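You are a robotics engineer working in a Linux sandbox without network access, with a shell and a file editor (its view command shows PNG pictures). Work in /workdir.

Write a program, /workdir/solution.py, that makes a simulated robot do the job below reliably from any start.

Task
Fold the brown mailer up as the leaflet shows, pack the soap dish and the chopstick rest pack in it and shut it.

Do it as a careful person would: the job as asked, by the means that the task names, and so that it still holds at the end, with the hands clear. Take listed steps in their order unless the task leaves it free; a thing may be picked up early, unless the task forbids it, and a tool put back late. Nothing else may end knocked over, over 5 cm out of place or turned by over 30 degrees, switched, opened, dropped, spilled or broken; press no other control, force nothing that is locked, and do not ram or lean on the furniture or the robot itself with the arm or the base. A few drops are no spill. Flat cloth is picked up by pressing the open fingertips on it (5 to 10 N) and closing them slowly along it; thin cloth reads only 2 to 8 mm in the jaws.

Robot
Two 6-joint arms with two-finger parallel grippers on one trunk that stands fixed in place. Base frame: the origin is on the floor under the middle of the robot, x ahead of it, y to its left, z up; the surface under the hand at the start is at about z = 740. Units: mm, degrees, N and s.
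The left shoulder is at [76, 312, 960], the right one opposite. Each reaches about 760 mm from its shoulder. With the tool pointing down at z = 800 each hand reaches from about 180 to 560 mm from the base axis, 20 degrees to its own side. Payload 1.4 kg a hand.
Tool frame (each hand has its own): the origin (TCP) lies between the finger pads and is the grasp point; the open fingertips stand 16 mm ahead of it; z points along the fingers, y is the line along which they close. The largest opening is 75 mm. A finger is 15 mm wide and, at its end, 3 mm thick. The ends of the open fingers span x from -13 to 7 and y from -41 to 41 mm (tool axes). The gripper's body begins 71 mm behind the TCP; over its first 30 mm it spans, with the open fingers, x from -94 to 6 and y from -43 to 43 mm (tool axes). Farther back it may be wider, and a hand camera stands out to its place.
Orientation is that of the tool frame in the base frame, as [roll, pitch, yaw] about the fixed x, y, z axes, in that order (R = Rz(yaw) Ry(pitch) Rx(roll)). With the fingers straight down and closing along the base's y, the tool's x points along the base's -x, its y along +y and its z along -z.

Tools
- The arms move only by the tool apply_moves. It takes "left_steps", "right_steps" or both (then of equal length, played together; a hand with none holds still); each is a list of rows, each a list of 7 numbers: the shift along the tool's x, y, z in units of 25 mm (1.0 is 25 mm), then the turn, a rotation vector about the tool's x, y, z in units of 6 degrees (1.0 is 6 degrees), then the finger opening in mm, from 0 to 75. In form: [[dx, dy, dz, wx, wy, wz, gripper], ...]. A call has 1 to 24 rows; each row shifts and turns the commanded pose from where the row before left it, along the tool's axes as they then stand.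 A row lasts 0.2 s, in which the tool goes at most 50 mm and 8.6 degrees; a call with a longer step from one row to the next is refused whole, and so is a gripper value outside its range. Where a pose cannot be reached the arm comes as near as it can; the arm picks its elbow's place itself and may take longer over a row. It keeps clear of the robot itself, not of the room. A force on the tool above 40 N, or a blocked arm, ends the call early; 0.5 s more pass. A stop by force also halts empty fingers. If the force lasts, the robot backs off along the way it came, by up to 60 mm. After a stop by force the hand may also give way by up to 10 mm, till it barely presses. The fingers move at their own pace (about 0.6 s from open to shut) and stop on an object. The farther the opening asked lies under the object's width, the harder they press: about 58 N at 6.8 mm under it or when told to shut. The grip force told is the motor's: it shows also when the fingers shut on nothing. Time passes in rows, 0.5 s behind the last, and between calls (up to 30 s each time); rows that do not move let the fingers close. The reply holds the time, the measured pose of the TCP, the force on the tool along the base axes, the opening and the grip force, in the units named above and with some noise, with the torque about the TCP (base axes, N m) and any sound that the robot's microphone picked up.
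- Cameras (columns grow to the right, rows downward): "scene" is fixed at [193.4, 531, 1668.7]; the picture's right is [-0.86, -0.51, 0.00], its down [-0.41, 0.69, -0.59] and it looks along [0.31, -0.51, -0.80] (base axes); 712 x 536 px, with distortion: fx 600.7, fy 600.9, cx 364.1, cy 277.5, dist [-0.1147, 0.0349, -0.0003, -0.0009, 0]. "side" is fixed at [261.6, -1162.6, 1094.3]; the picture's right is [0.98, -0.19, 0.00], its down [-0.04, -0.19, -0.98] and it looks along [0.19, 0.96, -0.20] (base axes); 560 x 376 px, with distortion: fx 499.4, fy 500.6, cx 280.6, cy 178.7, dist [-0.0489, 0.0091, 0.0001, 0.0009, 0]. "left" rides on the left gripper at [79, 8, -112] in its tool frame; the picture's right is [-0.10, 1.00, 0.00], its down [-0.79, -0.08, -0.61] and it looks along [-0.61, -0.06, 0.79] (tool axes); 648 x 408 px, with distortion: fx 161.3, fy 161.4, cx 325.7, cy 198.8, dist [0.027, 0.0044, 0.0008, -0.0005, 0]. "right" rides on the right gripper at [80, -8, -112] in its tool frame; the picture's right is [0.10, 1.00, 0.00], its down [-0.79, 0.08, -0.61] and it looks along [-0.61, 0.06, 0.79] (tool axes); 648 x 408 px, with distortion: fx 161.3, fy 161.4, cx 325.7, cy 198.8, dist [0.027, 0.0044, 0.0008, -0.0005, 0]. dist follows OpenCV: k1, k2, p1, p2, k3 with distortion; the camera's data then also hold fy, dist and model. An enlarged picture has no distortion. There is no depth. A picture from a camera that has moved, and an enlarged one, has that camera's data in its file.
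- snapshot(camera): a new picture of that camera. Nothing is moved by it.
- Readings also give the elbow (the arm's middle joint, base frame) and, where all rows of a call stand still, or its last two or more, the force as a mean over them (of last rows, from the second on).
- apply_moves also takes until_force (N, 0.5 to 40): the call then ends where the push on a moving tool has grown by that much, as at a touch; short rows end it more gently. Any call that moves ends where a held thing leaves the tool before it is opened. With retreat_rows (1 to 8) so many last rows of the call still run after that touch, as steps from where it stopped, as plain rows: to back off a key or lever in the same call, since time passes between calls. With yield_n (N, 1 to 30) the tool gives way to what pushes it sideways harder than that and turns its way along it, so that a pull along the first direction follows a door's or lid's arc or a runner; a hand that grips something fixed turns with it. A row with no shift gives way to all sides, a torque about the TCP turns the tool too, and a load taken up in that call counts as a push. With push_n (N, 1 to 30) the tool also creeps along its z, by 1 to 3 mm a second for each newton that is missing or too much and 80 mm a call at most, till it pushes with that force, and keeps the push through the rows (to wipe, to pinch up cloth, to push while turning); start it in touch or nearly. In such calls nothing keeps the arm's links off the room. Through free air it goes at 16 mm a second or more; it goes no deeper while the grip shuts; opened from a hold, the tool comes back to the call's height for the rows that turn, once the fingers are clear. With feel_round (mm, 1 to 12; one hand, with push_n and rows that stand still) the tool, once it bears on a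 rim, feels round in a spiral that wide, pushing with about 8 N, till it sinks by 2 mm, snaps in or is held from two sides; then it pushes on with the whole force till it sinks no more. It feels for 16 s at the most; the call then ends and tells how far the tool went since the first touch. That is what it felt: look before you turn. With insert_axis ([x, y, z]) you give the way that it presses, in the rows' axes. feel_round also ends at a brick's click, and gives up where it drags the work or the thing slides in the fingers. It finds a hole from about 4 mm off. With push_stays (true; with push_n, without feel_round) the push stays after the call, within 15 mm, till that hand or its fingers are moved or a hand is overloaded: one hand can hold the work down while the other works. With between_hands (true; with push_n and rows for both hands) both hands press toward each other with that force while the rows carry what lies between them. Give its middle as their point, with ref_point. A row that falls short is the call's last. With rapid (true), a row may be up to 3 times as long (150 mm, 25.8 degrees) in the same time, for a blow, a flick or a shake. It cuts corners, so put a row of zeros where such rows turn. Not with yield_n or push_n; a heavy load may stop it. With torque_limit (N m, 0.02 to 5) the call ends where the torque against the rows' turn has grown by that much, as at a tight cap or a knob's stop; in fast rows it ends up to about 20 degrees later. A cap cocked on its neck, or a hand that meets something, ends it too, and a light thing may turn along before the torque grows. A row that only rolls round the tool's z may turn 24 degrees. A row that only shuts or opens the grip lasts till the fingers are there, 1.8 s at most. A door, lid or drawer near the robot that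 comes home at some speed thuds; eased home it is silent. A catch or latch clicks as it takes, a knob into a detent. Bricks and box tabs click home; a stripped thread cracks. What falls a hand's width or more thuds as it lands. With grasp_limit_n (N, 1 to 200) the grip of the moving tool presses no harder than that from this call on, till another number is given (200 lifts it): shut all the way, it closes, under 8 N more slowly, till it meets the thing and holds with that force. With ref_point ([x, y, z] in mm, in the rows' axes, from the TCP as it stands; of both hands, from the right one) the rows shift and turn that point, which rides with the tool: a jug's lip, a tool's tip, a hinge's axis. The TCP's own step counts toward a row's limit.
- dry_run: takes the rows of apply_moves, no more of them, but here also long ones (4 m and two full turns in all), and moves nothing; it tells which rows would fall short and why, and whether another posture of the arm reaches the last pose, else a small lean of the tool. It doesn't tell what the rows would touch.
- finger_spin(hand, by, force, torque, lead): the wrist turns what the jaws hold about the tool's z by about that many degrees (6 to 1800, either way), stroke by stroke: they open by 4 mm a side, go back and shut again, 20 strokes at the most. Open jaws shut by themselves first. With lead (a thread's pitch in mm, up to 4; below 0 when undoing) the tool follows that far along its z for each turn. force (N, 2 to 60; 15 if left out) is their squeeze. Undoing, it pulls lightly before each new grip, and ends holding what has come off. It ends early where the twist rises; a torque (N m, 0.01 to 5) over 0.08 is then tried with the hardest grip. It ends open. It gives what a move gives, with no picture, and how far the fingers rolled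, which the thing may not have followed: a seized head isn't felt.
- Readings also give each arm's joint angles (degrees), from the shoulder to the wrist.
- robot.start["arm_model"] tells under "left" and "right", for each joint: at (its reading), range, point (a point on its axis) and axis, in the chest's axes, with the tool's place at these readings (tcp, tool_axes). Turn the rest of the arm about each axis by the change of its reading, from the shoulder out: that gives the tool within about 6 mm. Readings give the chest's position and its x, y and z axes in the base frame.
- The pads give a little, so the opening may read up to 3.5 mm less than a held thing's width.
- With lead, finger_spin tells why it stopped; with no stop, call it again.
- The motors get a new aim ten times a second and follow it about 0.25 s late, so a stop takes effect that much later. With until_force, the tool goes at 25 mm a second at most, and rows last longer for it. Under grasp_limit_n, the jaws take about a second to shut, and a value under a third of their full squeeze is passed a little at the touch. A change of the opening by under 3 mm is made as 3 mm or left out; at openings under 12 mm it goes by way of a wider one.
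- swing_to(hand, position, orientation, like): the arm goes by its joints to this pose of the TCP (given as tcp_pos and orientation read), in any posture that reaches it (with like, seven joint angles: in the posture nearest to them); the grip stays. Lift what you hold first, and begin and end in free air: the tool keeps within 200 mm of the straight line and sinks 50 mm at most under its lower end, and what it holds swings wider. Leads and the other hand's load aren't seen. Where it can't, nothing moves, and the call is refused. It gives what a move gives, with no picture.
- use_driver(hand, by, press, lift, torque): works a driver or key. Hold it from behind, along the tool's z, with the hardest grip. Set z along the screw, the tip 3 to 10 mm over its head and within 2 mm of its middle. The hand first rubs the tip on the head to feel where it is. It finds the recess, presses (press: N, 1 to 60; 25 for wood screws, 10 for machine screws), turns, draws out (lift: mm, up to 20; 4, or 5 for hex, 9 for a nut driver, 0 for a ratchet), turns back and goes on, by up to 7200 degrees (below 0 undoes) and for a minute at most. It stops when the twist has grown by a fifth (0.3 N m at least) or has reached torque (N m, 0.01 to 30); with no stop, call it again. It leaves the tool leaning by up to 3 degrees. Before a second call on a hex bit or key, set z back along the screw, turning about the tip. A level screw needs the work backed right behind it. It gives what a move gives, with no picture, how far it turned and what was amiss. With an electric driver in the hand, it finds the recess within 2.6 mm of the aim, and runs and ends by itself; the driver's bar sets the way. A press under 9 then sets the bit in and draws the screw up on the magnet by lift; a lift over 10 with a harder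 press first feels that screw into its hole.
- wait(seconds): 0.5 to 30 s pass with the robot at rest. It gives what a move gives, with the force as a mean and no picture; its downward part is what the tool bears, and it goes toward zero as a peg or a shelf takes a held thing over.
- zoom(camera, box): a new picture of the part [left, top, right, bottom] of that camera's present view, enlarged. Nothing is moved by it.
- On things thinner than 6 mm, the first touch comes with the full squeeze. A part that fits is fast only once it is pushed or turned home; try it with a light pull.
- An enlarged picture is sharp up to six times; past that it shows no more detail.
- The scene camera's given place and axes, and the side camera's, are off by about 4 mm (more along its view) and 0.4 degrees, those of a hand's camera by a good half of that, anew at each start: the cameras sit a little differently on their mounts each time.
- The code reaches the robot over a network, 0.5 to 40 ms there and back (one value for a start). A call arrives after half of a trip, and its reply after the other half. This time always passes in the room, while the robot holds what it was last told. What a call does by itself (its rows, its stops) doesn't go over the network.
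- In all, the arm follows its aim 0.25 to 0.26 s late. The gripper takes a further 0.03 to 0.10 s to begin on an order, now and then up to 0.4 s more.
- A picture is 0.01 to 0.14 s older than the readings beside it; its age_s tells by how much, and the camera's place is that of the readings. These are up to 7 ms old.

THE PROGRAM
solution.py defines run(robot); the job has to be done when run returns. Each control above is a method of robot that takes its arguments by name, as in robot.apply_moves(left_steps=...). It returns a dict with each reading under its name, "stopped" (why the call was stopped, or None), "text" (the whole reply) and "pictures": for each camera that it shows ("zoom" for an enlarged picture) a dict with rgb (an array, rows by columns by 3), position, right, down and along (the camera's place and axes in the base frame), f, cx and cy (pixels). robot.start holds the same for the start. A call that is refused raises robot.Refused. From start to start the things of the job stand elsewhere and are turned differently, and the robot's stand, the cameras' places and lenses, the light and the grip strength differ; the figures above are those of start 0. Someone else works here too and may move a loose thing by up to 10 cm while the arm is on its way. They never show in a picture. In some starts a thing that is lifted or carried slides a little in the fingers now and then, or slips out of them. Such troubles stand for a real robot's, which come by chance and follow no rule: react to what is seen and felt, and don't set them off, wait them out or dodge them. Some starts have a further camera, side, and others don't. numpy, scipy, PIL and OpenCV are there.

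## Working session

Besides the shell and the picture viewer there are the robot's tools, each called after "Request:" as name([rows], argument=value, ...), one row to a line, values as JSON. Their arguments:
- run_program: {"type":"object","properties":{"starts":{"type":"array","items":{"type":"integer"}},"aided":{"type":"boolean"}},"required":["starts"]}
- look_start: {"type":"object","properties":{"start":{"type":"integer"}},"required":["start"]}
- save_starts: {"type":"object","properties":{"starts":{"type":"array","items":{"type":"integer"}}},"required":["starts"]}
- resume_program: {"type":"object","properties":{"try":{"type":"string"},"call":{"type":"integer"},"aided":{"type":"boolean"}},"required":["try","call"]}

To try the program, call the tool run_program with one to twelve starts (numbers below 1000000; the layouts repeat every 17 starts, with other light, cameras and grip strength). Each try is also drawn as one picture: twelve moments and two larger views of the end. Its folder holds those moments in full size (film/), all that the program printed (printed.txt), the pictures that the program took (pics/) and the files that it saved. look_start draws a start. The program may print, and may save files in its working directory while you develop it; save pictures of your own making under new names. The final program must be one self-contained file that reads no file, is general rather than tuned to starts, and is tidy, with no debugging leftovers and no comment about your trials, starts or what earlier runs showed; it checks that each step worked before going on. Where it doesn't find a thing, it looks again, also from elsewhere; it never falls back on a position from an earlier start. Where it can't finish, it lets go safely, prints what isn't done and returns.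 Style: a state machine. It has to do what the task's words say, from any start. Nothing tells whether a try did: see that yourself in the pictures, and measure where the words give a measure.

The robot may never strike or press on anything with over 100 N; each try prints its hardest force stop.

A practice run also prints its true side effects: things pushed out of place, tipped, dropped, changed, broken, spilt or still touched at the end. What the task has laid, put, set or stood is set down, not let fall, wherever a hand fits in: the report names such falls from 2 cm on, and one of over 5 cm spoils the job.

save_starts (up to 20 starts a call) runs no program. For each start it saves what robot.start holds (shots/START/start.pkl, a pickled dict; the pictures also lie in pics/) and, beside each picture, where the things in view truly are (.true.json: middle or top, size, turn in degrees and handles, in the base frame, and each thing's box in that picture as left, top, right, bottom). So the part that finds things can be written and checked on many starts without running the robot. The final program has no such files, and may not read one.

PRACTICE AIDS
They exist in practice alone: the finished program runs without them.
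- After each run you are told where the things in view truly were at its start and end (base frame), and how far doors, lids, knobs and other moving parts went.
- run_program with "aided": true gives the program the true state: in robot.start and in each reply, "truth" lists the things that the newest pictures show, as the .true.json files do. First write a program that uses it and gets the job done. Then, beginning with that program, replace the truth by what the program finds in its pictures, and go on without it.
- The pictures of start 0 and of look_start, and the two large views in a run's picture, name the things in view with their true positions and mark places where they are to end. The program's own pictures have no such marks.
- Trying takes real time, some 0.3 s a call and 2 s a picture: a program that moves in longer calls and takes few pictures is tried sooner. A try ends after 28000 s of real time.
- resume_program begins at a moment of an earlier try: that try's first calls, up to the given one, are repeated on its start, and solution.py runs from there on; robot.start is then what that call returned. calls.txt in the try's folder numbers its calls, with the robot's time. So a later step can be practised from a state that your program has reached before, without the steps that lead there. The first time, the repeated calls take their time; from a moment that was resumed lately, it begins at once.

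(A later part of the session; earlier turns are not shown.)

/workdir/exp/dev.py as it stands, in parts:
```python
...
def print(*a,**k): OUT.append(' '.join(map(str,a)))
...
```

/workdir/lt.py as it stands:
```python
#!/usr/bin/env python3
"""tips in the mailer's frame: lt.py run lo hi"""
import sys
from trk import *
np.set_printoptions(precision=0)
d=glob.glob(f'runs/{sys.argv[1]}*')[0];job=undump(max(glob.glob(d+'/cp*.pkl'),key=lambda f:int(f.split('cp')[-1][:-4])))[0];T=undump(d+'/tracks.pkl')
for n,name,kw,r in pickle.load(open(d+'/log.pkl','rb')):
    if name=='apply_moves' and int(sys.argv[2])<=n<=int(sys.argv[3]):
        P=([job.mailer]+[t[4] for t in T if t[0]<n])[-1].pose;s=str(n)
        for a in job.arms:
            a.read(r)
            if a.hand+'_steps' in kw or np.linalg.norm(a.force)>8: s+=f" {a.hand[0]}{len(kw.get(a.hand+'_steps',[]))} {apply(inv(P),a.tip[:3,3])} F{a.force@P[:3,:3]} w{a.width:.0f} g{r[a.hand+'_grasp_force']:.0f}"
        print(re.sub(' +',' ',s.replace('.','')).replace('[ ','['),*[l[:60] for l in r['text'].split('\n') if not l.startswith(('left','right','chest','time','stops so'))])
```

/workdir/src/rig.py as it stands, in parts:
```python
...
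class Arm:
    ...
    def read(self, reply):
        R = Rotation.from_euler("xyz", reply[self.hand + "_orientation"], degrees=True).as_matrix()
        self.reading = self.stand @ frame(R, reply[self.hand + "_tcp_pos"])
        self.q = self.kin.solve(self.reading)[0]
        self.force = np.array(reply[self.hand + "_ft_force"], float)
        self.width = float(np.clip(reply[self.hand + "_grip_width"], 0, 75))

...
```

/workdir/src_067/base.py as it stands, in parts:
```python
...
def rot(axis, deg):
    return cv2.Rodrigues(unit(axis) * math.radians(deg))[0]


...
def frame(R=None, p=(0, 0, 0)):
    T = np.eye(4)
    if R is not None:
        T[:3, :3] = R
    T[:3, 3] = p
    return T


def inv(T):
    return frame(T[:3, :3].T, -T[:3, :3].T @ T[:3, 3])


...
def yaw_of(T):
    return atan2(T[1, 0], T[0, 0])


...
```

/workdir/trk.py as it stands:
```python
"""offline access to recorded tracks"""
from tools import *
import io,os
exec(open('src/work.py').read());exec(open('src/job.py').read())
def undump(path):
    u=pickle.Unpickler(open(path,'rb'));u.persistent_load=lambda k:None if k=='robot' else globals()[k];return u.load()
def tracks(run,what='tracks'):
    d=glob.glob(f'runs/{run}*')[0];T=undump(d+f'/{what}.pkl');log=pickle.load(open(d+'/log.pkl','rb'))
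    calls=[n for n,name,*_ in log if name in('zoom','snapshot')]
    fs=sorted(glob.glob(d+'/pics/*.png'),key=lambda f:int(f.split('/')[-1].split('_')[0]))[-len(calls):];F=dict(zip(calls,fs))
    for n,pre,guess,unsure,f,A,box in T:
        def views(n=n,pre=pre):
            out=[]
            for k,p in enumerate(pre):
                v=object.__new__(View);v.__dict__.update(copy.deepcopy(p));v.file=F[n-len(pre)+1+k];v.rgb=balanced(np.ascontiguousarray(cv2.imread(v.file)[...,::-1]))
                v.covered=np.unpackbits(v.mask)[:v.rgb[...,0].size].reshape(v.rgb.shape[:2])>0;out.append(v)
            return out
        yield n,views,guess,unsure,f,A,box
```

Request:
run_program(starts=[14,3,2,5,8], aided=true)

```text
start 14: the program ran to its end; ended at 1132 s after 967 calls; force stops 0; side effects: none; picture: runs/069_start14/film.png
truly, at the start (base frame, mm): brown mailer middle [383.0, 3.0, 741.0], turned -116.0 degrees; soap dish middle [619.0, 224.0, 749.0], turned -59.0 degrees; brown mailer inside top [387.0, 1.0, 743.0], turned -116.0 degrees; chopstick rest pack middle [557.0, -310.0, 748.0], turned -20.0 degrees; brown mailer left front ear middle [358.0, 149.0, 741.0], turned to -0.0 degrees (shut 90.0, open 0.0); brown mailer right inner wall middle [298.0, -172.0, 741.0], turned to 0.0 degrees (shut 90.0, open 0.0); brown mailer left inner wall middle [468.0, 178.0, 741.0], turned to 0.0 degrees (shut 90.0, open 0.0); brown mailer right wall top middle [312.0, -143.0, 741.0], turned to 0.0 degrees (shut 90.0, open 0.0); brown mailer left wall top middle [454.0, 148.0, 741.0], turned to 0.0 degrees (shut 90.0, open 0.0); brown mailer left outer wall middle [439.0, 118.0, 741.0], turned to -0.0 degrees (shut 90.0, open 0.0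); brown mailer right back ear middle [408.0, -143.0, 741.0], turned to 0.0 degrees (shut 90.0, open 0.0); brown mailer right outer wall middle [327.0, -113.0, 741.0], turned to -0.0 degrees (shut 90.0, open 0.0)
truly, at the end (base frame, mm): brown mailer middle [473.0, 7.0, 741.0], turned -60.0 degrees; soap dish middle [454.0, 28.0, 752.0], turned 24.0 degrees; brown mailer inside top [476.0, 9.0, 743.0], turned -60.0 degrees; chopstick rest pack middle [482.0, -32.0, 751.0], turned 24.0 degrees; brown mailer lid middle [474.0, 8.0, 808.0], turned to 82.8 degrees (shut 90.0, open 0.0); brown mailer tuck flap middle [425.0, -20.0, 788.0], turned to 95.9 degrees (shut 90.0, open 0.0); brown mailer front wall middle [423.0, -21.0, 771.0], turned to 89.7 degrees (shut 90.0, open 0.0); brown mailer left wall top middle [425.0, 90.0, 801.0], turned to 93.4 degrees (shut 90.0, open 0.0); brown mailer left lid wing middle [429.0, 80.0, 786.0], turned to 96.1 degrees (shut 90.0, open 0.0); brown mailer right wall top middle [520.0, -75.0, 801.0], turned to 92.4 degrees (shut 90.0, open 0.0); brown mailer right lid wing middle [513.0, -67.0, 786.0], turned to 96.1 degrees (shut 90.0, open 0.0); brown mailer back wall middle [522.0, 36.0, 772.0], turned to 90.5 degrees (shut 90.0, open 0.0); brown mailer left inner wall middle [427.0, 87.0, 772.0], turned to 85.9 degrees (shut 90.0, open 0.0); brown mailer right inner wall middle [518.0, -72.0, 772.0], turned to 87.0 degrees (shut 90.0, open 0.0); brown mailer left front ear middle [397.0, 74.0, 770.0], turned to 89.5 degrees (shut 90.0, open 0.0); brown mailer right front ear middle [492.0, -91.0, 770.0], turned to 89.5 degrees (shut 90.0, open 0.0)
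truly, parts that move: brown mailer left front ear turns from 90 (shut) to 0 (open) degrees: -0 at the start, -71.6 to 172 on the way, 89.5 at the end; brown mailer right inner wall turns from 90 (shut) to 0 (open) degrees: 0 at the start, 0 to 105.7 on the way, 87 at the end; brown mailer left inner wall turns from 90 (shut) to 0 (open) degrees: 0 at the start, 0 to 111.1 on the way, 85.9 at the end; brown mailer right wall top turns from 90 (shut) to 0 (open) degrees: 0 at the start, -0.4 to 98.1 on the way, 92.4 at the end; brown mailer left wall top turns from 90 (shut) to 0 (open) degrees: 0 at the start, -0.5 to 98.2 on the way, 93.4 at the end; brown mailer left outer wall turns from 90 (shut) to 0 (open) degrees: -0 at the start, -0 to 90.7 on the way, 89.6 at the end; brown mailer right back ear turns from 90 (shut) to 0 (open) degrees: 0 at the start, -57.6 to 161.2 on the way, 89.5 at the end; brown mailer right outer wall turns from 90 (shut) to 0 (open) degrees: -0 at the start, -0 to 90.7 on the way, 89.5 at the end
real 1743 ==fold_tuck 967

start 3: the program ran to its end; ended at 1087 s after 665 calls; force stops 3, the hardest at 50 N; side effects: post box right roll is still touched; post box right inner is still touched; picture: runs/069_start3/film.png
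truly, at the start (base frame, mm): brown mailer middle [331.0, 100.0, 741.0], turned -117.0 degrees; soap dish middle [352.0, 438.0, 749.0], turned -134.0 degrees; brown mailer inside top [335.0, 99.0, 743.0], turned -117.0 degrees; chopstick rest pack middle [265.0, -170.0, 748.0], turned -35.0 degrees; brown mailer right outer wall middle [272.0, -14.0, 741.0], turned to -0.0 degrees (shut 90.0, open 0.0); brown mailer right wall top middle [257.0, -43.0, 741.0], turned to 0.0 degrees (shut 90.0, open 0.0); brown mailer left front ear middle [310.0, 247.0, 741.0], turned to -0.0 degrees (shut 90.0, open 0.0); brown mailer right inner wall middle [242.0, -72.0, 741.0], turned to 0.0 degrees (shut 90.0, open 0.0); brown mailer right front ear middle [199.0, 33.0, 741.0], turned to -0.0 degrees (shut 90.0, open 0.0); brown mailer right back ear middle [352.0, -46.0, 741.0], turned to 0.0 degrees (shut 90.0, open 0.0); brown mailer left outer wall middle [391.0, 214.0, 741.0], turned to -0.0 degrees (shut 90.0, open 0.0); brown mailer left wall top middle [406.0, 244.0, 741.0], turned to 0.0 degrees (shut 90.0, open 0.0); brown mailer left inner wall middle [421.0, 273.0, 741.0], turned to 0.0 degrees (shut 90.0, open 0.0); brown mailer front wall middle [254.0, 141.0, 741.0], turned to 0.0 degrees (shut 90.0, open 0.0); brown mailer back wall middle [409.0, 60.0, 741.0], turned to -0.0 degrees (shut 90.0, open 0.0); brown mailer right lid wing middle [436.0, -77.0, 741.0], turned to 0.0 degrees (shut 90.0, open 0.0)
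truly, at the end (base frame, mm): brown mailer middle [280.0, -323.0, 828.0], turned -67.0 degrees; soap dish middle [352.0, 438.0, 749.0], turned -134.0 degrees; brown mailer inside top [282.0, -320.0, 831.0], turned -67.0 degrees; chopstick rest pack middle [376.0, -462.0, 748.0], turned 0.0 degrees; brown mailer right inner wall middle [287.0, -398.0, 934.0], turned to 110.8 degrees (shut 90.0, open 0.0); brown mailer right wall top middle [302.0, -422.0, 938.0], turned to 6.1 degrees (shut 90.0, open 0.0); brown mailer right outer wall middle [308.0, -411.0, 907.0], turned to 45.1 degrees (shut 90.0, open 0.0); brown mailer right back ear middle [321.0, -366.0, 913.0], turned to 98.6 degrees (shut 90.0, open 0.0); brown mailer right front ear middle [271.0, -404.0, 887.0], turned to 97.4 degrees (shut 90.0, open 0.0); brown mailer right lid wing middle [332.0, -326.0, 1001.0], turned to -1.4 degrees (shut 90.0, open 0.0); brown mailer front wall middle [221.0, -345.0, 833.0], turned to 92.3 degrees (shut 90.0, open 0.0); brown mailer back wall middle [311.0, -281.0, 872.0], turned to 82.3 degrees (shut 90.0, open 0.0); brown mailer lid middle [295.0, -240.0, 944.0], turned to -24.2 degrees (shut 90.0, open 0.0); brown mailer tuck flap middle [280.0, -202.0, 1013.0], turned to 26.7 degrees (shut 90.0, open 0.0); brown mailer left front ear middle [172.0, -260.0, 767.0], turned to -31.8 degrees (shut 90.0, open 0.0); brown mailer left back ear middle [285.0, -183.0, 814.0], turned to -31.8 degrees (shut 90.0, open 0.0)
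truly, parts that move: brown mailer right outer wall turns from 90 (shut) to 0 (open) degrees: -0 at the start, -0.9 to 90.7 on the way, 45.1 at the end; brown mailer right wall top turns from 90 (shut) to 0 (open) degrees: 0 at the start, -6.6 to 70.3 on the way, 6.1 at the end; brown mailer left front ear turns from 90 (shut) to 0 (open) degrees: -0 at the start, -67 to 0.1 on the way, -31.8 at the end; brown mailer right inner wall turns from 90 (shut) to 0 (open) degrees: 0 at the start, 0 to 123.9 on the way, 110.8 at the end; brown mailer right front ear turns from 90 (shut) to 0 (open) degrees: -0 at the start, -67 to 171.1 on the way, 97.4 at the end; brown mailer right back ear turns from 90 (shut) to 0 (open) degrees: 0 at the start, -61.9 to 161.5 on the way, 98.6 at the end; brown mailer left outer wall turns from 90 (shut) to 0 (open) degrees: -0 at the start, -0 to 2.8 on the way, 2.8 at the end; brown mailer left wall top turns from 90 (shut) to 0 (open) degrees: 0 at the start, 0 to 1.1 on the way, 1.1 at the end
real 1991 TROUBLE 665 the mailer is not to be seen recover:1792

start 2: the program ran to its end; ended at 1154 s after 965 calls; force stops 0; side effects: none; picture: runs/069_start2/film.png
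truly, at the start (base frame, mm): brown mailer middle [379.0, 149.0, 741.0], turned 112.0 degrees; soap dish middle [340.0, 439.0, 749.0], turned 82.0 degrees; brown mailer inside top [376.0, 147.0, 743.0], turned 112.0 degrees; chopstick rest pack middle [334.0, -142.0, 748.0], turned -159.0 degrees; brown mailer left lid wing middle [258.0, -17.0, 741.0], turned to 0.0 degrees (shut 90.0, open 0.0); brown mailer left back ear middle [344.0, 5.0, 741.0], turned to 0.0 degrees (shut 90.0, open 0.0); brown mailer lid middle [218.0, 85.0, 741.0], turned to -0.0 degrees (shut 90.0, open 0.0); brown mailer back wall middle [298.0, 116.0, 741.0], turned to -0.0 degrees (shut 90.0, open 0.0); brown mailer tuck flap middle [142.0, 54.0, 741.0], turned to -0.0 degrees (shut 90.0, open 0.0); brown mailer right inner wall middle [307.0, 330.0, 741.0], turned to 0.0 degrees (shut 90.0, open 0.0); brown mailer right wall top middle [319.0, 299.0, 741.0], turned to 0.0 degrees (shut 90.0, open 0.0); brown mailer left outer wall middle [427.0, 29.0, 741.0], turned to -0.0 degrees (shut 90.0, open 0.0); brown mailer right outer wall middle [332.0, 268.0, 741.0], turned to -0.0 degrees (shut 90.0, open 0.0); brown mailer left wall top middle [439.0, -2.0, 741.0], turned to 0.0 degrees (shut 90.0, open 0.0); brown mailer right front ear middle [415.0, 292.0, 741.0], turned to -0.0 degrees (shut 90.0, open 0.0); brown mailer left inner wall middle [451.0, -32.0, 741.0], turned to 0.0 degrees (shut 90.0, open 0.0)
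truly, at the end (base frame, mm): brown mailer middle [421.0, -6.0, 741.0], turned -88.0 degrees; soap dish middle [421.0, 23.0, 752.0], turned 1.0 degrees; brown mailer inside top [425.0, -5.0, 743.0], turned -88.0 degrees; chopstick rest pack middle [428.0, -42.0, 751.0], turned -178.0 degrees; brown mailer right wall top middle [425.0, -101.0, 802.0], turned to 86.0 degrees (shut 90.0, open 0.0); brown mailer right front ear middle [392.0, -102.0, 771.0], turned to 89.5 degrees (shut 90.0, open 0.0); brown mailer left wall top middle [417.0, 90.0, 801.0], turned to 92.6 degrees (shut 90.0, open 0.0); brown mailer right outer wall middle [425.0, -104.0, 772.0], turned to 89.6 degrees (shut 90.0, open 0.0); brown mailer left front ear middle [384.0, 88.0, 771.0], turned to 89.8 degrees (shut 90.0, open 0.0); brown mailer right inner wall middle [425.0, -97.0, 772.0], turned to 93.3 degrees (shut 90.0, open 0.0); brown mailer left outer wall middle [417.0, 93.0, 772.0], turned to 89.6 degrees (shut 90.0, open 0.0); brown mailer right lid wing middle [425.0, -92.0, 777.0], turned to 90.5 degrees (shut 90.0, open 0.0); brown mailer left inner wall middle [417.0, 86.0, 772.0], turned to 86.7 degrees (shut 90.0, open 0.0); brown mailer left lid wing middle [417.0, 79.0, 777.0], turned to 95.5 degrees (shut 90.0, open 0.0); brown mailer right back ear middle [456.0, -99.0, 770.0], turned to 89.5 degrees (shut 90.0, open 0.0); brown mailer left back ear middle [448.0, 91.0, 770.0], turned to 89.5 degrees (shut 90.0, open 0.0)
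truly, parts that move: brown mailer left lid wing turns from 90 (shut) to 0 (open) degrees: 0 at the start, -11.6 to 171.7 on the way, 95.5 at the end; brown mailer left back ear turns from 90 (shut) to 0 (open) degrees: 0 at the start, -57.6 to 159.3 on the way, 89.5 at the end; brown mailer lid turns from 90 (shut) to 0 (open) degrees: -0 at the start, -51.8 to 91.1 on the way, 91 at the end; brown mailer back wall turns from 90 (shut) to 0 (open) degrees: -0 at the start, -0 to 156.1 on the way, 91.2 at the end; brown mailer tuck flap turns from 90 (shut) to 0 (open) degrees: -0 at the start, -0 to 115.1 on the way, 88.5 at the end; brown mailer right inner wall turns from 90 (shut) to 0 (open) degrees: 0 at the start, 0 to 110.2 on the way, 93.3 at the end; brown mailer right wall top turns from 90 (shut) to 0 (open) degrees: 0 at the start, -0.5 to 97.3 on the way, 86 at the end; brown mailer left outer wall turns from 90 (shut) to 0 (open) degrees: -0 at the start, -0.1 to 90.5 on the way, 89.6 at the end
real 1765 ==None 965

start 5: the program ran to its end; ended at 885 s after 712 calls; force stops 0; side effects: none; picture: runs/069_start5/film.png
truly, at the start (base frame, mm): brown mailer middle [494.0, -21.0, 741.0], turned 60.0 degrees; soap dish middle [577.0, 251.0, 749.0], turned 60.0 degrees; brown mailer inside top [490.0, -19.0, 743.0], turned 60.0 degrees; chopstick rest pack middle [547.0, -497.0, 748.0], turned 67.0 degrees; brown mailer lid middle [343.0, 65.0, 741.0], turned to -0.0 degrees (shut 90.0, open 0.0); brown mailer tuck flap middle [272.0, 105.0, 741.0], turned to -0.0 degrees (shut 90.0, open 0.0); brown mailer right lid wing middle [397.0, 160.0, 741.0], turned to 0.0 degrees (shut 90.0, open 0.0); brown mailer back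 wall middle [418.0, 22.0, 741.0], turned to -0.0 degrees (shut 90.0, open 0.0); brown mailer left lid wing middle [288.0, -30.0, 741.0], turned to 0.0 degrees (shut 90.0, open 0.0); brown mailer right back ear middle [479.0, 126.0, 741.0], turned to 0.0 degrees (shut 90.0, open 0.0); brown mailer left back ear middle [359.0, -83.0, 741.0], turned to 0.0 degrees (shut 90.0, open 0.0); brown mailer right outer wall middle [558.0, 90.0, 741.0], turned to -0.0 degrees (shut 90.0, open 0.0); brown mailer left outer wall middle [430.0, -133.0, 741.0], turned to -0.0 degrees (shut 90.0, open 0.0); brown mailer right wall top middle [574.0, 119.0, 741.0], turned to 0.0 degrees (shut 90.0, open 0.0); brown mailer left wall top middle [414.0, -162.0, 741.0], turned to 0.0 degrees (shut 90.0, open 0.0); brown mailer right inner wall middle [590.0, 148.0, 741.0], turned to 0.0 degrees (shut 90.0, open 0.0)
truly, at the end (base frame, mm): brown mailer middle [458.0, -2.0, 741.0], turned -87.0 degrees; soap dish middle [450.0, 38.0, 752.0], turned 4.0 degrees; brown mailer inside top [462.0, -2.0, 743.0], turned -87.0 degrees; chopstick rest pack middle [466.0, -27.0, 751.0], turned -177.0 degrees; brown mailer right front ear middle [430.0, -99.0, 771.0], turned to 89.5 degrees (shut 90.0, open 0.0); brown mailer left wall top middle [452.0, 93.0, 801.0], turned to 92.3 degrees (shut 90.0, open 0.0); brown mailer right wall top middle [463.0, -97.0, 801.0], turned to 92.6 degrees (shut 90.0, open 0.0); brown mailer left front ear middle [420.0, 91.0, 771.0], turned to 89.5 degrees (shut 90.0, open 0.0); brown mailer left outer wall middle [452.0, 96.0, 772.0], turned to 89.6 degrees (shut 90.0, open 0.0); brown mailer right outer wall middle [463.0, -100.0, 772.0], turned to 89.6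 degrees (shut 90.0, open 0.0); brown mailer right inner wall middle [463.0, -93.0, 772.0], turned to 86.7 degrees (shut 90.0, open 0.0); brown mailer left inner wall middle [453.0, 89.0, 772.0], turned to 87.0 degrees (shut 90.0, open 0.0); brown mailer left lid wing middle [453.0, 84.0, 777.0], turned to 91.3 degrees (shut 90.0, open 0.0); brown mailer right lid wing middle [463.0, -88.0, 777.0], turned to 93.2 degrees (shut 90.0, open 0.0); brown mailer left back ear middle [484.0, 95.0, 770.0], turned to 89.5 degrees (shut 90.0, open 0.0); brown mailer right back ear middle [494.0, -95.0, 770.0], turned to 89.5 degrees (shut 90.0, open 0.0)
truly, parts that move: brown mailer lid turns from 90 (shut) to 0 (open) degrees: -0 at the start, -49.5 to 91.1 on the way, 91 at the end; brown mailer tuck flap turns from 90 (shut) to 0 (open) degrees: -0 at the start, -0 to 121.1 on the way, 88.6 at the end; brown mailer right lid wing turns from 90 (shut) to 0 (open) degrees: 0 at the start, -8.3 to 167.3 on the way, 93.2 at the end; brown mailer back wall turns from 90 (shut) to 0 (open) degrees: -0 at the start, -0 to 154.2 on the way, 91.2 at the end; brown mailer left lid wing turns from 90 (shut) to 0 (open) degrees: 0 at the start, -8.3 to 164.4 on the way, 91.3 at the end; brown mailer right back ear turns from 90 (shut) to 0 (open) degrees: 0 at the start, -51.5 to 167.8 on the way, 89.5 at the end; brown mailer left back ear turns from 90 (shut) to 0 (open) degrees: 0 at the start, -51.5 to 158.9 on the way, 89.5 at the end; brown mailer right outer wall turns from 90 (shut) to 0 (open) degrees: -0 at the start, -0.1 to 90.6 on the way, 89.6 at the end
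real 1318 ==None 712

start 8: the program ran to its end; ended at 810 s after 677 calls; force stops 0; side effects: none; picture: runs/069_start8/film.png
truly, at the start (base frame, mm): brown mailer middle [362.0, -159.0, 741.0], turned -83.0 degrees; soap dish middle [475.0, 207.0, 749.0], turned -90.0 degrees; brown mailer inside top [366.0, -158.0, 743.0], turned -83.0 degrees; chopstick rest pack middle [274.0, -426.0, 748.0], turned 16.0 degrees; brown mailer right outer wall middle [378.0, -286.0, 741.0], turned to -0.0 degrees (shut 90.0, open 0.0); brown mailer right front ear middle [291.0, -289.0, 741.0], turned to -0.0 degrees (shut 90.0, open 0.0); brown mailer right wall top middle [382.0, -320.0, 741.0], turned to 0.0 degrees (shut 90.0, open 0.0); brown mailer right inner wall middle [386.0, -352.0, 741.0], turned to 0.0 degrees (shut 90.0, open 0.0); brown mailer right back ear middle [462.0, -268.0, 741.0], turned to 0.0 degrees (shut 90.0, open 0.0); brown mailer front wall middle [276.0, -170.0, 741.0], turned to 0.0 degrees (shut 90.0, open 0.0); brown mailer back wall middle [449.0, -148.0, 741.0], turned to -0.0 degrees (shut 90.0, open 0.0); brown mailer right lid wing middle [548.0, -246.0, 741.0], turned to 0.0 degrees (shut 90.0, open 0.0); brown mailer lid middle [534.0, -138.0, 741.0], turned to -0.0 degrees (shut 90.0, open 0.0); brown mailer left front ear middle [262.0, -50.0, 741.0], turned to -0.0 degrees (shut 90.0, open 0.0); brown mailer left outer wall middle [346.0, -31.0, 741.0], turned to -0.0 degrees (shut 90.0, open 0.0); brown mailer left back ear middle [433.0, -29.0, 741.0], turned to 0.0 degrees (shut 90.0, open 0.0)
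truly, at the end (base frame, mm): brown mailer middle [421.0, -7.0, 741.0], turned -85.0 degrees; soap dish middle [417.0, 26.0, 752.0], turned 10.0 degrees; brown mailer inside top [425.0, -7.0, 743.0], turned -85.0 degrees; chopstick rest pack middle [418.0, -38.0, 751.0], turned 5.0 degrees; brown mailer right wall top middle [429.0, -102.0, 801.0], turned to 91.9 degrees (shut 90.0, open 0.0); brown mailer right front ear middle [396.0, -104.0, 771.0], turned to 89.5 degrees (shut 90.0, open 0.0); brown mailer left wall top middle [413.0, 88.0, 801.0], turned to 93.3 degrees (shut 90.0, open 0.0); brown mailer right outer wall middle [429.0, -105.0, 772.0], turned to 89.5 degrees (shut 90.0, open 0.0); brown mailer left front ear middle [381.0, 85.0, 771.0], turned to 89.5 degrees (shut 90.0, open 0.0); brown mailer left outer wall middle [413.0, 91.0, 772.0], turned to 89.6 degrees (shut 90.0, open 0.0); brown mailer right inner wall middle [428.0, -98.0, 772.0], turned to 87.4 degrees (shut 90.0, open 0.0); brown mailer right lid wing middle [428.0, -92.0, 777.0], turned to 93.4 degrees (shut 90.0, open 0.0); brown mailer left inner wall middle [414.0, 84.0, 772.0], turned to 86.0 degrees (shut 90.0, open 0.0); brown mailer left lid wing middle [415.0, 78.0, 777.0], turned to 95.7 degrees (shut 90.0, open 0.0); brown mailer right back ear middle [460.0, -99.0, 770.0], turned to 89.5 degrees (shut 90.0, open 0.0); brown mailer left back ear middle [445.0, 90.0, 770.0], turned to 89.5 degrees (shut 90.0, open 0.0)
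truly, parts that move: brown mailer right outer wall turns from 90 (shut) to 0 (open) degrees: -0 at the start, -0 to 90.6 on the way, 89.5 at the end; brown mailer right front ear turns from 90 (shut) to 0 (open) degrees: -0 at the start, -75.1 to 163.4 on the way, 89.5 at the end; brown mailer right wall top turns from 90 (shut) to 0 (open) degrees: 0 at the start, -0.2 to 98.3 on the way, 91.9 at the end; brown mailer right inner wall turns from 90 (shut) to 0 (open) degrees: 0 at the start, 0 to 110.9 on the way, 87.4 at the end; brown mailer right back ear turns from 90 (shut) to 0 (open) degrees: 0 at the start, -55.7 to 165.3 on the way, 89.5 at the end; brown mailer front wall turns from 90 (shut) to 0 (open) degrees: 0 at the start, 0 to 161.6 on the way, 89.2 at the end; brown mailer back wall turns from 90 (shut) to 0 (open) degrees: -0 at the start, -0 to 155.4 on the way, 91.2 at the end; brown mailer right lid wing turns from 90 (shut) to 0 (open) degrees: 0 at the start, -11 to 167.8 on the way, 93.4 at the end
real 1238 ==None 677
```

```bash
cd /workdir && ./q
```

```text
## 069_start14 END fold_tuck 967 lid=83 topR=93 topL=93
<clear_table 25> ! 58 stopped in row 17 (left hand): the held thing left the tool | TROUBLE 62 the soap dish is not in the hand clear_table:1406 transfer:1205 | <clear_table 70> ! 120 stopped in row 9 (right hand): the held thing left the tool | TROUBLE 123 the chopstick rest pack is not in the hand clear_table:1406 transfer:1205 | <raise_walls 256> ! 275 the left forearm leant on something, up to 5 N | <fold_ears 465> [499] beL:92/81 feL:70/0 | [515] feL:83/100 | <raise_side 515> [520] feL:82/100 | [532] feL:89/100 | [537] feL:89/100 | <pack 590> [676] soap None .59/.61 .23/.00 .21/.00 | ... | <press_lid 945> [950] wingL:115/96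 | <press_lid 956> [961] wingL:115/96
## 069_start2 END None 965 lid=91 topR=86 topL=93
(lift_edges 141 x5) | <raise_walls 217> ! 239 the left forearm leant on something, up to 5 N | <lift_side 269> ! 281 stopped in row 1 (right hand): the held thing left the tool | <fold_ears 286> TROUBLE 308 the right hand cannot reach [288. -90. 759.] fold_ears:1526 hold_and_push:1318 | <fold_ears 317> TROUBLE 365 the mailer is not to be seen as expected fold_ears:1528 look:1876 | <raise_side 435> [452] kneeR:2/22 | [457] kneeR:3/22 | <roll_side 467> [496] beR:181/90 | <pack 634> [637] soap None .23/.00 | [692] chop None .86/.72 .27/.20 .25/.62 | ! 703 stopped in row 12 (right hand): the held thing left the tool | ... | [881] chop None .32/.73 .30/.40 .25/.56 | (pack 714 x14)
## 069_start3 END recover 537 lid=-23 topR=21 topL=None
(lift_edges 103 x9) | <raise_walls 238> ! 259 the left forearm leant on something, up to 7 N | ! 260 the left forearm leant on something, up to 5 N | [266] feL:-25/-38 | <square_walls 370> TROUBLE 385 the right hand cannot reach [578. -94. 784.] square_walls:1543 hold_and_push:1317 | <recover 385> [394] beL:-47/-32 wingL:-16/-1 lid:-12/-23 tuck:16/27 | <turn_box 394> [399] back:98/80 beL:-47/-32 lid:-5/-23 | [404] back:97/80 beL:-47/-30 lid:26/-23 | <raise_side 404> [410] back:97/80 beL:-47/-30 lid:26/-23 | [422] back:96/80 beL:-47/-30 lid:27/-23 | [427] back:96/80 beL:-47/-30 lid:27/-23 | ... | TROUBLE 537 stopped in row 1 (right hand): the force on the tool passed its limit roll_side:1607 hold_and_push:1322 | <recover 537> TROUBLE 665 the mailer is not to be seen recover:1792
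## 069_start5 END None 712 lid=91 topR=93 topL=91
<raise_walls 193> ! 214 the right forearm leant on something, up to 5 N | <lift_side 244> ! 255 stopped in row 2 (right hand): the held thing left the tool | <fold_ears 260> [294] feR:52/-9 | TROUBLE 311 the right hand cannot reach [491. -156. 789.] fold_ears:1526 hold_and_push:1317 | <pack 552> [588] q.78 box 436,-3,-89 tilt1 lid=-25 | [594] chop None .63/.00 .31/.48 .24/.38
## 069_start8 END None 677 lid=91 topR=92 topL=93
<raise_walls 205> ! 226 the right forearm leant on something, up to 7 N | ! 227 the right forearm leant on something, up to 5 N | <fold_wings 591> TROUBLE 609 the left hand cannot reach [536. 153. 867.] fold_wings:1697 hold_and_push:1317 | <fold_wings 618> [623] lid:-38/-26 tuck:44/32
```

```bash
cd /workdir && cat > o <<'E'
#!/usr/bin/env python3
"""o run lo hi: out.txt between call numbers"""
import sys,glob,re
n=0
for l in open(glob.glob(f'runs/{sys.argv[1]}*')[0]+'/out.txt'):
    m=re.search(r'\d+',l.replace('==',' ').split(' ',2)[2] if l.startswith('==') else l);n=int(m[0]) if m else n
    if int(sys.argv[2])<=n<=int(sys.argv[3]): print(re.sub(' +',' ',l.strip().replace('box ',''))[:int(sys.argv[4]) if len(sys.argv)>4 else 130])
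E
chmod +x o; ./o 069_start3 103 540
```

```text
==lift_edges 103
[119] q.94 389,36,-176 tuck=6
[134] q.94 389,38,-177 tuck=12
[147] q.94 388,42,-177 tuck=16
[162] q.95 388,47,-176 tuck=32
[178] q.94 388,49,-177 front=5
[193] q.94 388,49,-177
[208] q.92 388,49,-176 front=9
[223] q.91 388,48,-176
[238] q.92 387,44,-176 front=12
==raise_walls 238
! 259 the left forearm leant on something, up to 7 N
! 260 the left forearm leant on something, up to 5 N
[266] q.87 383,35,-174 back=89 front=96 beL=-32 feL=-38 lid=-23 beR=-32 feR=-38 tuck=27 BAD feL:-25/-38
==turn_266
[278] q.89.94 397,14,-118 back=85 front=90
[289] q.94 407,3,-92
==lift_side 289
[305] q.94 407,3,-92 innerR=4
[320] q.95 409,6,-93 innerR=20
==fold_ears 320
[337] q.90 409,5,-93 back=80 beR=98 feR=-30 BAD feR:-36/-30
[354] q.15.79.92 437,17,-75 front=96 feR=5 BAD kneeR:13/20
[370] q.92 442,20,-73 front=81 feR=99
==square_walls 370
[385] q.93 445,21,-71 front=92
TROUBLE 385 the right hand cannot reach [578. -94. 784.] square_walls:1543 hold_and_push:1317
==recover 385
[394] q.75.76.76 445,21,-71 BAD beL:-47/-32 wingL:-16/-1 lid:-12/-23 tuck:16/27 kneeR:11/20
==turn_394
[399] q.69.75.75 445,21,-71 BAD back:98/80 beL:-47/-32 lid:-5/-23 beR:89/98
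[404] q.63.67.77 411,5,-88 front=89 beL=-30 BAD back:97/80 beL:-47/-30 wingL:5/-1 lid:26/-23 beR:89/98
==lift_side 404
==fold_ears 404
==square_walls 404
==raise_side 404
[410] q.75.75.78 411,5,-88 BAD back:97/80 beL:-47/-30 lid:26/-23 beR:89/98 kneeR:14/20
[422] q.76.66.75.80 413,7,-87 innerR=23 BAD back:96/80 beL:-47/-30 wingL:6/-1 lid:27/-23 beR:91/98 kneeR:12/24
[427] q.74.74.67 413,7,-87 outerR=37 BAD back:96/80 beL:-47/-30 lid:27/-23 beR:91/98 outerR:42/37 kneeR:14/24
[439] q.78.73.77.72 413,6,-87 beR=93 innerR=25 outerR=50 topR=32 BAD back:96/80 beL:-47/-30 lid:27/-23
==roll_side 439
[468] q.69.79.81.82 414,7,-87 back=82 beR=89 feR=90 innerR=69 outerR=52 topR=38 BAD back:97/82 beL:-46/-30 lid:27/-23 beR:95/89
==raise_side 468
==roll_side 468
! 483 stopped in row 1 (right hand): the force on the tool passed its limit at 40 N
TROUBLE 483 stopped in row 1 (right hand): the force on the tool passed its limit roll_side:1607 hold_and_push:1322
==recover 483
[492] q.61.62.63 415,17,-89 innerR=73 topR=21 BAD beL:-47/-30 feL:-30/-38 outerL:27/0 beR:96/90 kneeR:182/94 kneeL:-63/0 pose[415.
==turn_492
==lift_side 492
==fold_ears 492
==square_walls 492
==raise_side 492
==roll_side 492
[497] q.41.57.69 415,17,-89 back=90 BAD beL:-37/-30 outerL:11/0 lid:48/-23 wingR:17/-1 kneeR:198/94
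! 504 stopped in row 2 (right hand): the force on the tool passed its limit at 40 N
TROUBLE 504 stopped in row 2 (right hand): the force on the tool passed its limit roll_side:1607 hold_and_push:1322
==recover 504
[513] q.80.81.75 415,34,-89 beR=98 feR=99 BAD wingL:3/-1 wingR:17/-1 kneeR:185/94
==turn_513
[518] q.71.65.83 415,34,-89 BAD wingL:45/-1 lid:152/-23
[523] q.81.81.80 403,4,-90 back=89 BAD wingL:95/-1 lid:151/-23
==lift_side 523
==fold_ears 523
==square_walls 523
==raise_side 523
==roll_side 523
[529] q.78.80.83 403,4,-90 BAD lid:150/-23 wingR:16/-1
! 537 stopped in row 1 (right hand): the force on the tool passed its limit at 50 N
TROUBLE 537 stopped in row 1 (right hand): the force on the tool passed its limit roll_side:1607 hold_and_push:1322
==recover 537
```

```bash
cd /workdir && ./lt.py 069_start3 247 262 | cut -c1-90| grep -v " r1 " | sed 's/ w0 g..//g'; echo; ./lt.py 069_start8 214 229 | cut -c1-90 | grep -v " l1 "| sed 's/ w0 g..//g'; grep -h -A3 "==raise_walls" runs/069*/out.txt | grep "^\[" | cut -c1-110; ./lt.py 069_start3 343 350| sed 's/ w0 g..//g'
```

```text
247 l24 [36 -12 39] F[-1 -1 7] r0 [-31 10 3] F[-1 3 19]
248 l12 [41 -18 16] F[-1 -8 17] r0 [-31 10 3] F[-0 2 18]
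249 l2 [40 -18 14] F[-1 -3 12] r0 [-31 10 3] F[-0 4 19]
250 l0 [41 -18 13] F[-1 -0 11] r9 [-36 10 41] F[-5 -1 -2]
251 l0 [41 -18 13] F[-1 1 12] r11 [-36 291 10] F[2 -1 2]
255 l0 [41 -18 13] F[-0 0 11] r24 [-34 97 117] F[-1 3 1]
256 l0 [40 -19 12] F[-1 1 11] r21 [-32 12 35] F[2 9 26]
258 l0 [41 -19 12] F[-1 -3 13] r4 [-32 9 29] F[-3 -0 15]
259 l16 [34 -22 16] F[-1 -3 8] r0 [-32 10 25] F[-2 -1 12] the left forearm l
260 l5 [36 -22 13] F[-2 -5 9] r0 [-31 10 24] F[-2 -1 13] the left forearm le
261 l0 [36 -22 13] F[-1 -3 9] r19 [-38 154 62] F[1 0 0]
262 l18 [35 -153 53] F[3 2 2]

214 l0 [30 10 3] F[0 4 21] r1 [-33 -124 14] F[0 0 -0] w22 g0
215 l0 [30 10 2] F[-0 6 20] r24 [-35 -13 40] F[2 -1 6]
216 l0 [30 10 2] F[2 5 20] r12 [-38 -14 17] F[1 -4 15]
217 l0 [30 10 2] F[0 4 20] r2 [-38 -14 16] F[-0 -4 15]
218 l9 [32 8 42] F[3 -1 -1] r0 [-38 -14 16] F[-0 -1 13]
219 l12 [34 291 9] F[0 1 0] r0 [-38 -14 16] F[1 -0 13]
222 l24 [28 96 113] F[0 1 1] r0 [-38 -14 16] F[1 -2 13]
223 l21 [28 10 34] F[1 10 28] r0 [-38 -14 15] F[1 -3 12]
225 l4 [28 8 28] F[1 -0 16] r0 [-38 -14 16] F[1 -3 15]
226 l0 [28 8 26] F[2 -1 13] r16 [-36 -16 19] F[-1 -1 7] the right forearm le
227 l0 [28 9 25] F[2 -1 12] r5 [-35 -17 17] F[4 -1 8] the right forearm lean
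228 l19 [34 153 59] F[-0 0 -1] r0 [-36 -16 17] F[1 -1 9]
229 r18 [-32 -153 55] F[-1 2 1]
[285] q.81 box 396,42,-175 back=89 front=96 beL=-30 feL=-41 lid=-24 beR=-30 feR=-41 tuck=23 
[246] q.90 box 379,34,176 back=89 front=97 beL=-30 feL=-42 lid=-23 beR=-30 feR=-42 tuck=23 
[266] q.87 box 383,35,-174 back=89 front=96 beL=-32 feL=-38 lid=-23 beR=-32 feR=-38 tuck=27 BAD feL:-25/-38
[221] q.81.81.80 box 402,-38,2 back=88 front=97 beL=-27 feL=-42 lid=-21 beR=-27 feR=-42 tuck=19 BAD feR:-36/-4
[233] q.86 box 372,-41,-3 back=89 front=97 beL=-29 feL=-42 lid=-24 beR=-29 feR=-42 
343 l8 [-28 -8 3] F[-4 -3 13] r8 [119 -126 20] F[4 -3 4]
344 l0 [-28 -8 3] F[-3 0 14] r1 [117 -129 18] F[3 -2 5]
345 l0 [-29 -8 3] F[-3 -2 14] r1 [117 -126 18] F[5 -4 2]
346 l0 [-29 -7 3] F[-3 -0 14] r1 [117 -126 18] F[7 -3 3]
347 l0 [-35 5 3] F[-4 1 14] r24 [65 -31 16] F[5 -0 1]
348 l0 [-33 7 4] F[-2 1 10] r24 [69 -22 23] F[0 -4 1]
349 l0 [-33 7 3] F[-4 0 11] r8 [176 -8 53] F[-2 -2 -0]
350 l7 [-29 -3 34] F[-0 -0 -2]
```

```bash
cd /workdir && sed -i "s/l.strip().replace('box ','')/l.strip().replace(' box ',' ')/" o; ./o 069_start14 465 515 100;./o 069_start14 590 900 110; echo; ./o 069_start2 286 435 100; ./o 069_start2 634 900 90
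```

```text
[465] q.89 423,-2,-88 innerL=16
==fold_ears 465
[482] q.77 423,-2,-89 beL=93
[487] q.74 423,-2,-89 feL=-38
[499] q.70 434,-6,-95 front=89 beL=81 feL=0 BAD beL:92/81 feL:70/0
[515] q.70 434,-7,-94 beL=93 feL=100 BAD beL:85/93 feL:83/100
==square_walls 515
==raise_side 515
[590] q.83.83 436,-8,-94 innerL=86 topL=93
==pack 590
[659] q.75.82 436,-8,-94 lid=-29
[676] soap None .59/.61 .23/.00 .21/.00
[697] q.76 431,-7,-93 lid=-34
[711] q.77 431,-7,-93 lid=-28
[714] soap None .58/.65 .21/.01
[735] q.80 431,-7,-93 lid=-32
==fold_wings 741
TROUBLE 742 the left hand cannot reach [562. -1. 968.] fold_wings:1697 hold_and_push:1317
==recover 742
[751] q.79.68.62.67 431,-7,-93
==turn_box 751
[756] q.75 431,-7,-93 lid=-28
[761] q.80 420,-4,-90
==fold_wings 761
[778] q.76 422,-4,-91 lid=-25 wingR=96 tuck=29
[795] q.78 417,-6,-90 wingL=96 BAD wingL:101/96
==fold_tuck 795
[808] q.81 419,-8,-90 back=91 lid=4 tuck=52
==shut_lid 808
[813] q.75 419,-8,-90 BAD wingL:100/96
[824] q.42.63.34.77 429,-8,-85 back=89 lid=65 tuck=87 BAD wingL:100/96
[829] q.26.29.25.62.73 451,-3,-73 lid=68 tuck=92 BAD wingR:101/96
[834] q.46.48.42.65.69 470,7,-62 front=91 wingL=99 BAD wingR:101/96
[840] q.58.52.81 469,7,-62 wingL=96 lid=38 tuck=53 BAD wingR:101/96
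==fold_tuck 840
==shut_lid 840
[855] q.68.70.55 470,7,-61 lid=60 tuck=104
[860] q.75.68.57.74.75 472,7,-60 lid=61 tuck=118
[868] q.78.77.51.79.79 473,7,-60 lid=83 tuck=96 BAD tuck:88/96
==fold_tuck 868
==shut_lid 868
==press_lid 868
[873] q.79.80.44.80.80 473,7,-60 BAD tuck:89/96
==fold_tuck 879
==shut_lid 879
==press_lid 879
[884] q.79.81.44 473,7,-60
[889] q.75.75 473,7,-60 BAD wingL:116/96 tuck:88/96
==fold_tuck 890
==shut_lid 890
==press_lid 890
[895] q.76.80.45 473,7,-60 BAD wingL:115/96
[900] q.74.76 473,7,-60 BAD wingL:115/96 tuck:88/96

[286] q.92 411,12,-94 back=86 innerR=18
==fold_ears 286
[303] q.82 411,11,-94 back=79 beR=96 feR=-33 BAD feR:-41/-33
TROUBLE 308 the right hand cannot reach [288. -90. 759.] fold_ears:1526 hold_and_push:1318
==recover 308
[317] q.88 411,11,-94
==turn_box 317
==lift_side 317
==fold_ears 317
[339] q.13.16.21.18.28.81 435,22,-79 front=97 feR=1
TROUBLE 365 the mailer is not to be seen as expected fold_ears:1528 look:1876
==recover 365
[379] q.28.26.27.89 458,37,-62 feR=5
==turn_box 379
[389] q.88 415,0,-89 front=89
==lift_side 389
==fold_ears 389
[406] q.85 415,0,-89 front=84 feR=99
==square_walls 406
[421] q.89 418,0,-87 front=92
[435] q.87 415,-1,-89 back=90
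==raise_side 435
[634] q.71.71 419,-6,-89 innerL=86 topL=93
==pack 634
[637] soap None .23/.00
[674] q.61.65.65 420,-7,-89 lid=-26 BAD wingL:-9/-1 lid:-31/-26 tuck:28/23
[689] q.74 420,-7,-89 BAD wingL:-9/-1
[692] chop None .86/.72 .27/.20 .25/.62
! 703 stopped in row 12 (right hand): the held thing left the tool
TROUBLE 705 the chopstick rest pack is not in the hand pack:1660 transfer:1205
==recover 705
[714] q.73 420,-7,-89 BAD wingL:-8/-1
==turn_box 714
==pack 714
[728] q.74 420,-7,-89 BAD lid:-31/-26
[736] q.73 420,-7,-89 BAD wingL:-8/-1 lid:-32/-26
[756] q.63.65.64 420,-6,-89 lid=-29 BAD wingL:-13/-1
[770] q.70.75 420,-6,-89 lid=-26 BAD wingL:-13/-1 lid:-32/-26
[773] soap None .62/.00 .24/.00 .24/.00
[794] q.66.64.65 420,-6,-89 BAD wingL:-12/-1 lid:-32/-27 tuck:29/23
[808] q.74 420,-6,-89 BAD wingL:-12/-1 lid:-33/-26
[811] soap None .59/.00 .24/.01 .21/.00
[815] soap None .64/.59 .27/.00 .26/.00
[837] q.64 419,-3,-90 lid=-28 BAD wingL:-12/-1 lid:-33/-28 tuck:28/23
[852] q.70.72 419,-3,-90 lid=-26 BAD lid:-32/-26
[871] q.71.72.74 419,-3,-90 lid=-29 BAD tuck:27/23
[877] chop None .45/.00 .22/.30
[881] chop None .32/.73 .30/.40 .25/.56
==fold_wings 885
[891] q.73 419,-3,-90 lid=-26
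```

```bash
cd /workdir && cat > t21.py <<'E'
from trk import *
import re
for run in sys.argv[1:]:
    d=glob.glob(f'runs/{run}*')[0];lo=int(re.search(r'==pack (\d+)',open(d+'/out.txt').read())[1]);last={};o=[]
    for n,pre,m,(name,edge),P,t,_ in undump(d+'/finds.pkl'):
        if n<lo or not t: continue
        f=lambda T:np.r_[(inv(m.pose)@T)[:2,3],(yaw_of(inv(m.pose)@T))%180].round().astype(int)
        a=f(frame(rot(Z,t['yaw']),t['centre']));e=None if P is None else f(P)-a
        moved=name not in last or np.abs(a-last[name]).max()>2;last[name]=a
        if moved or e is None or np.abs(e).max()>3: o.append(f'{n}{name[0]}'+(str(a) if moved else '')+(' X' if e is None else f' e{e}' if np.abs(e).max()>2 else ''))
    print(run,re.sub(r'\[ ','[',re.sub(' +',' ',' | '.join(o))))
E
python3 t21.py 069_start2 069_start14 069_start5 069_start8
```

```text
069_start2 637s[-445 -72 171] X | 644c[457 -48 88] e[-2 -5 3] | 677s[-31 -3 87] e[-2 5 0] | 680c e[1 -4 0] | 683c e[1 -4 0] | 692c X | 696c e[-4 -3 2] | 717s e[-1 -13 0] | 720c[335 -37 91] e[-1 -4 0] | 723s e[-2 -10 1] | 731s e[-3 12 5] | 759s[-31 1 87] e[-3 -1 -5] | 765s e[-3 0 -4] | 773s X | 797s[-33 -2 88] e[-1 2 -4] | 811s X | 815s X | 819s e[-6 2 1] | 840s e[0 5 -1] | 843c[339 -27 92] e[1 -3 1] | 855c e[-2 -8 1] | 874s e[-4 4 1] | 877c[35 10 90] X | 881c X
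069_start14 593s[-469 -99 95] e[3 2 0] | 596c[452 -13 93] e[3 -4 1] | 599c e[3 -4 1] | 629c[31 -1 91] e[0 3 1] | 632s e[2 4 1] | 641s e[4 4 -1] | 662s[-31 -5 89] e[3 0 -9] | 665c[33 2 91] | 668s e[5 -1 -4] | 676s X | 680s e[8 2 0] | 700s[-34 -1 88] e[4 2 0] | 706s e[4 2 -1] | 714s X | 718s e[8 -5 1] | 738s[-33 7 89] e[4 3 1]
069_start5 555s[-470 -59 90] e[5 1 -3] | 558c[461 -61 90] | 591s[-469 -62 90] e[-1 5 1] | 594c[24 7 91] X | 609s[-470 -56 89] e[0 3 1] | 630s[-41 -4 90] e[2 5 -1]
069_start8 516s[-465 -51 91] e[0 0 3] | 519c[462 -32 91] | 552s e[-2 4 3] | 555c[31 2 90] | 567s[-463 -62 92] e[-2 3 0] | 588s[-33 -3 89] e[1 4 1]
```

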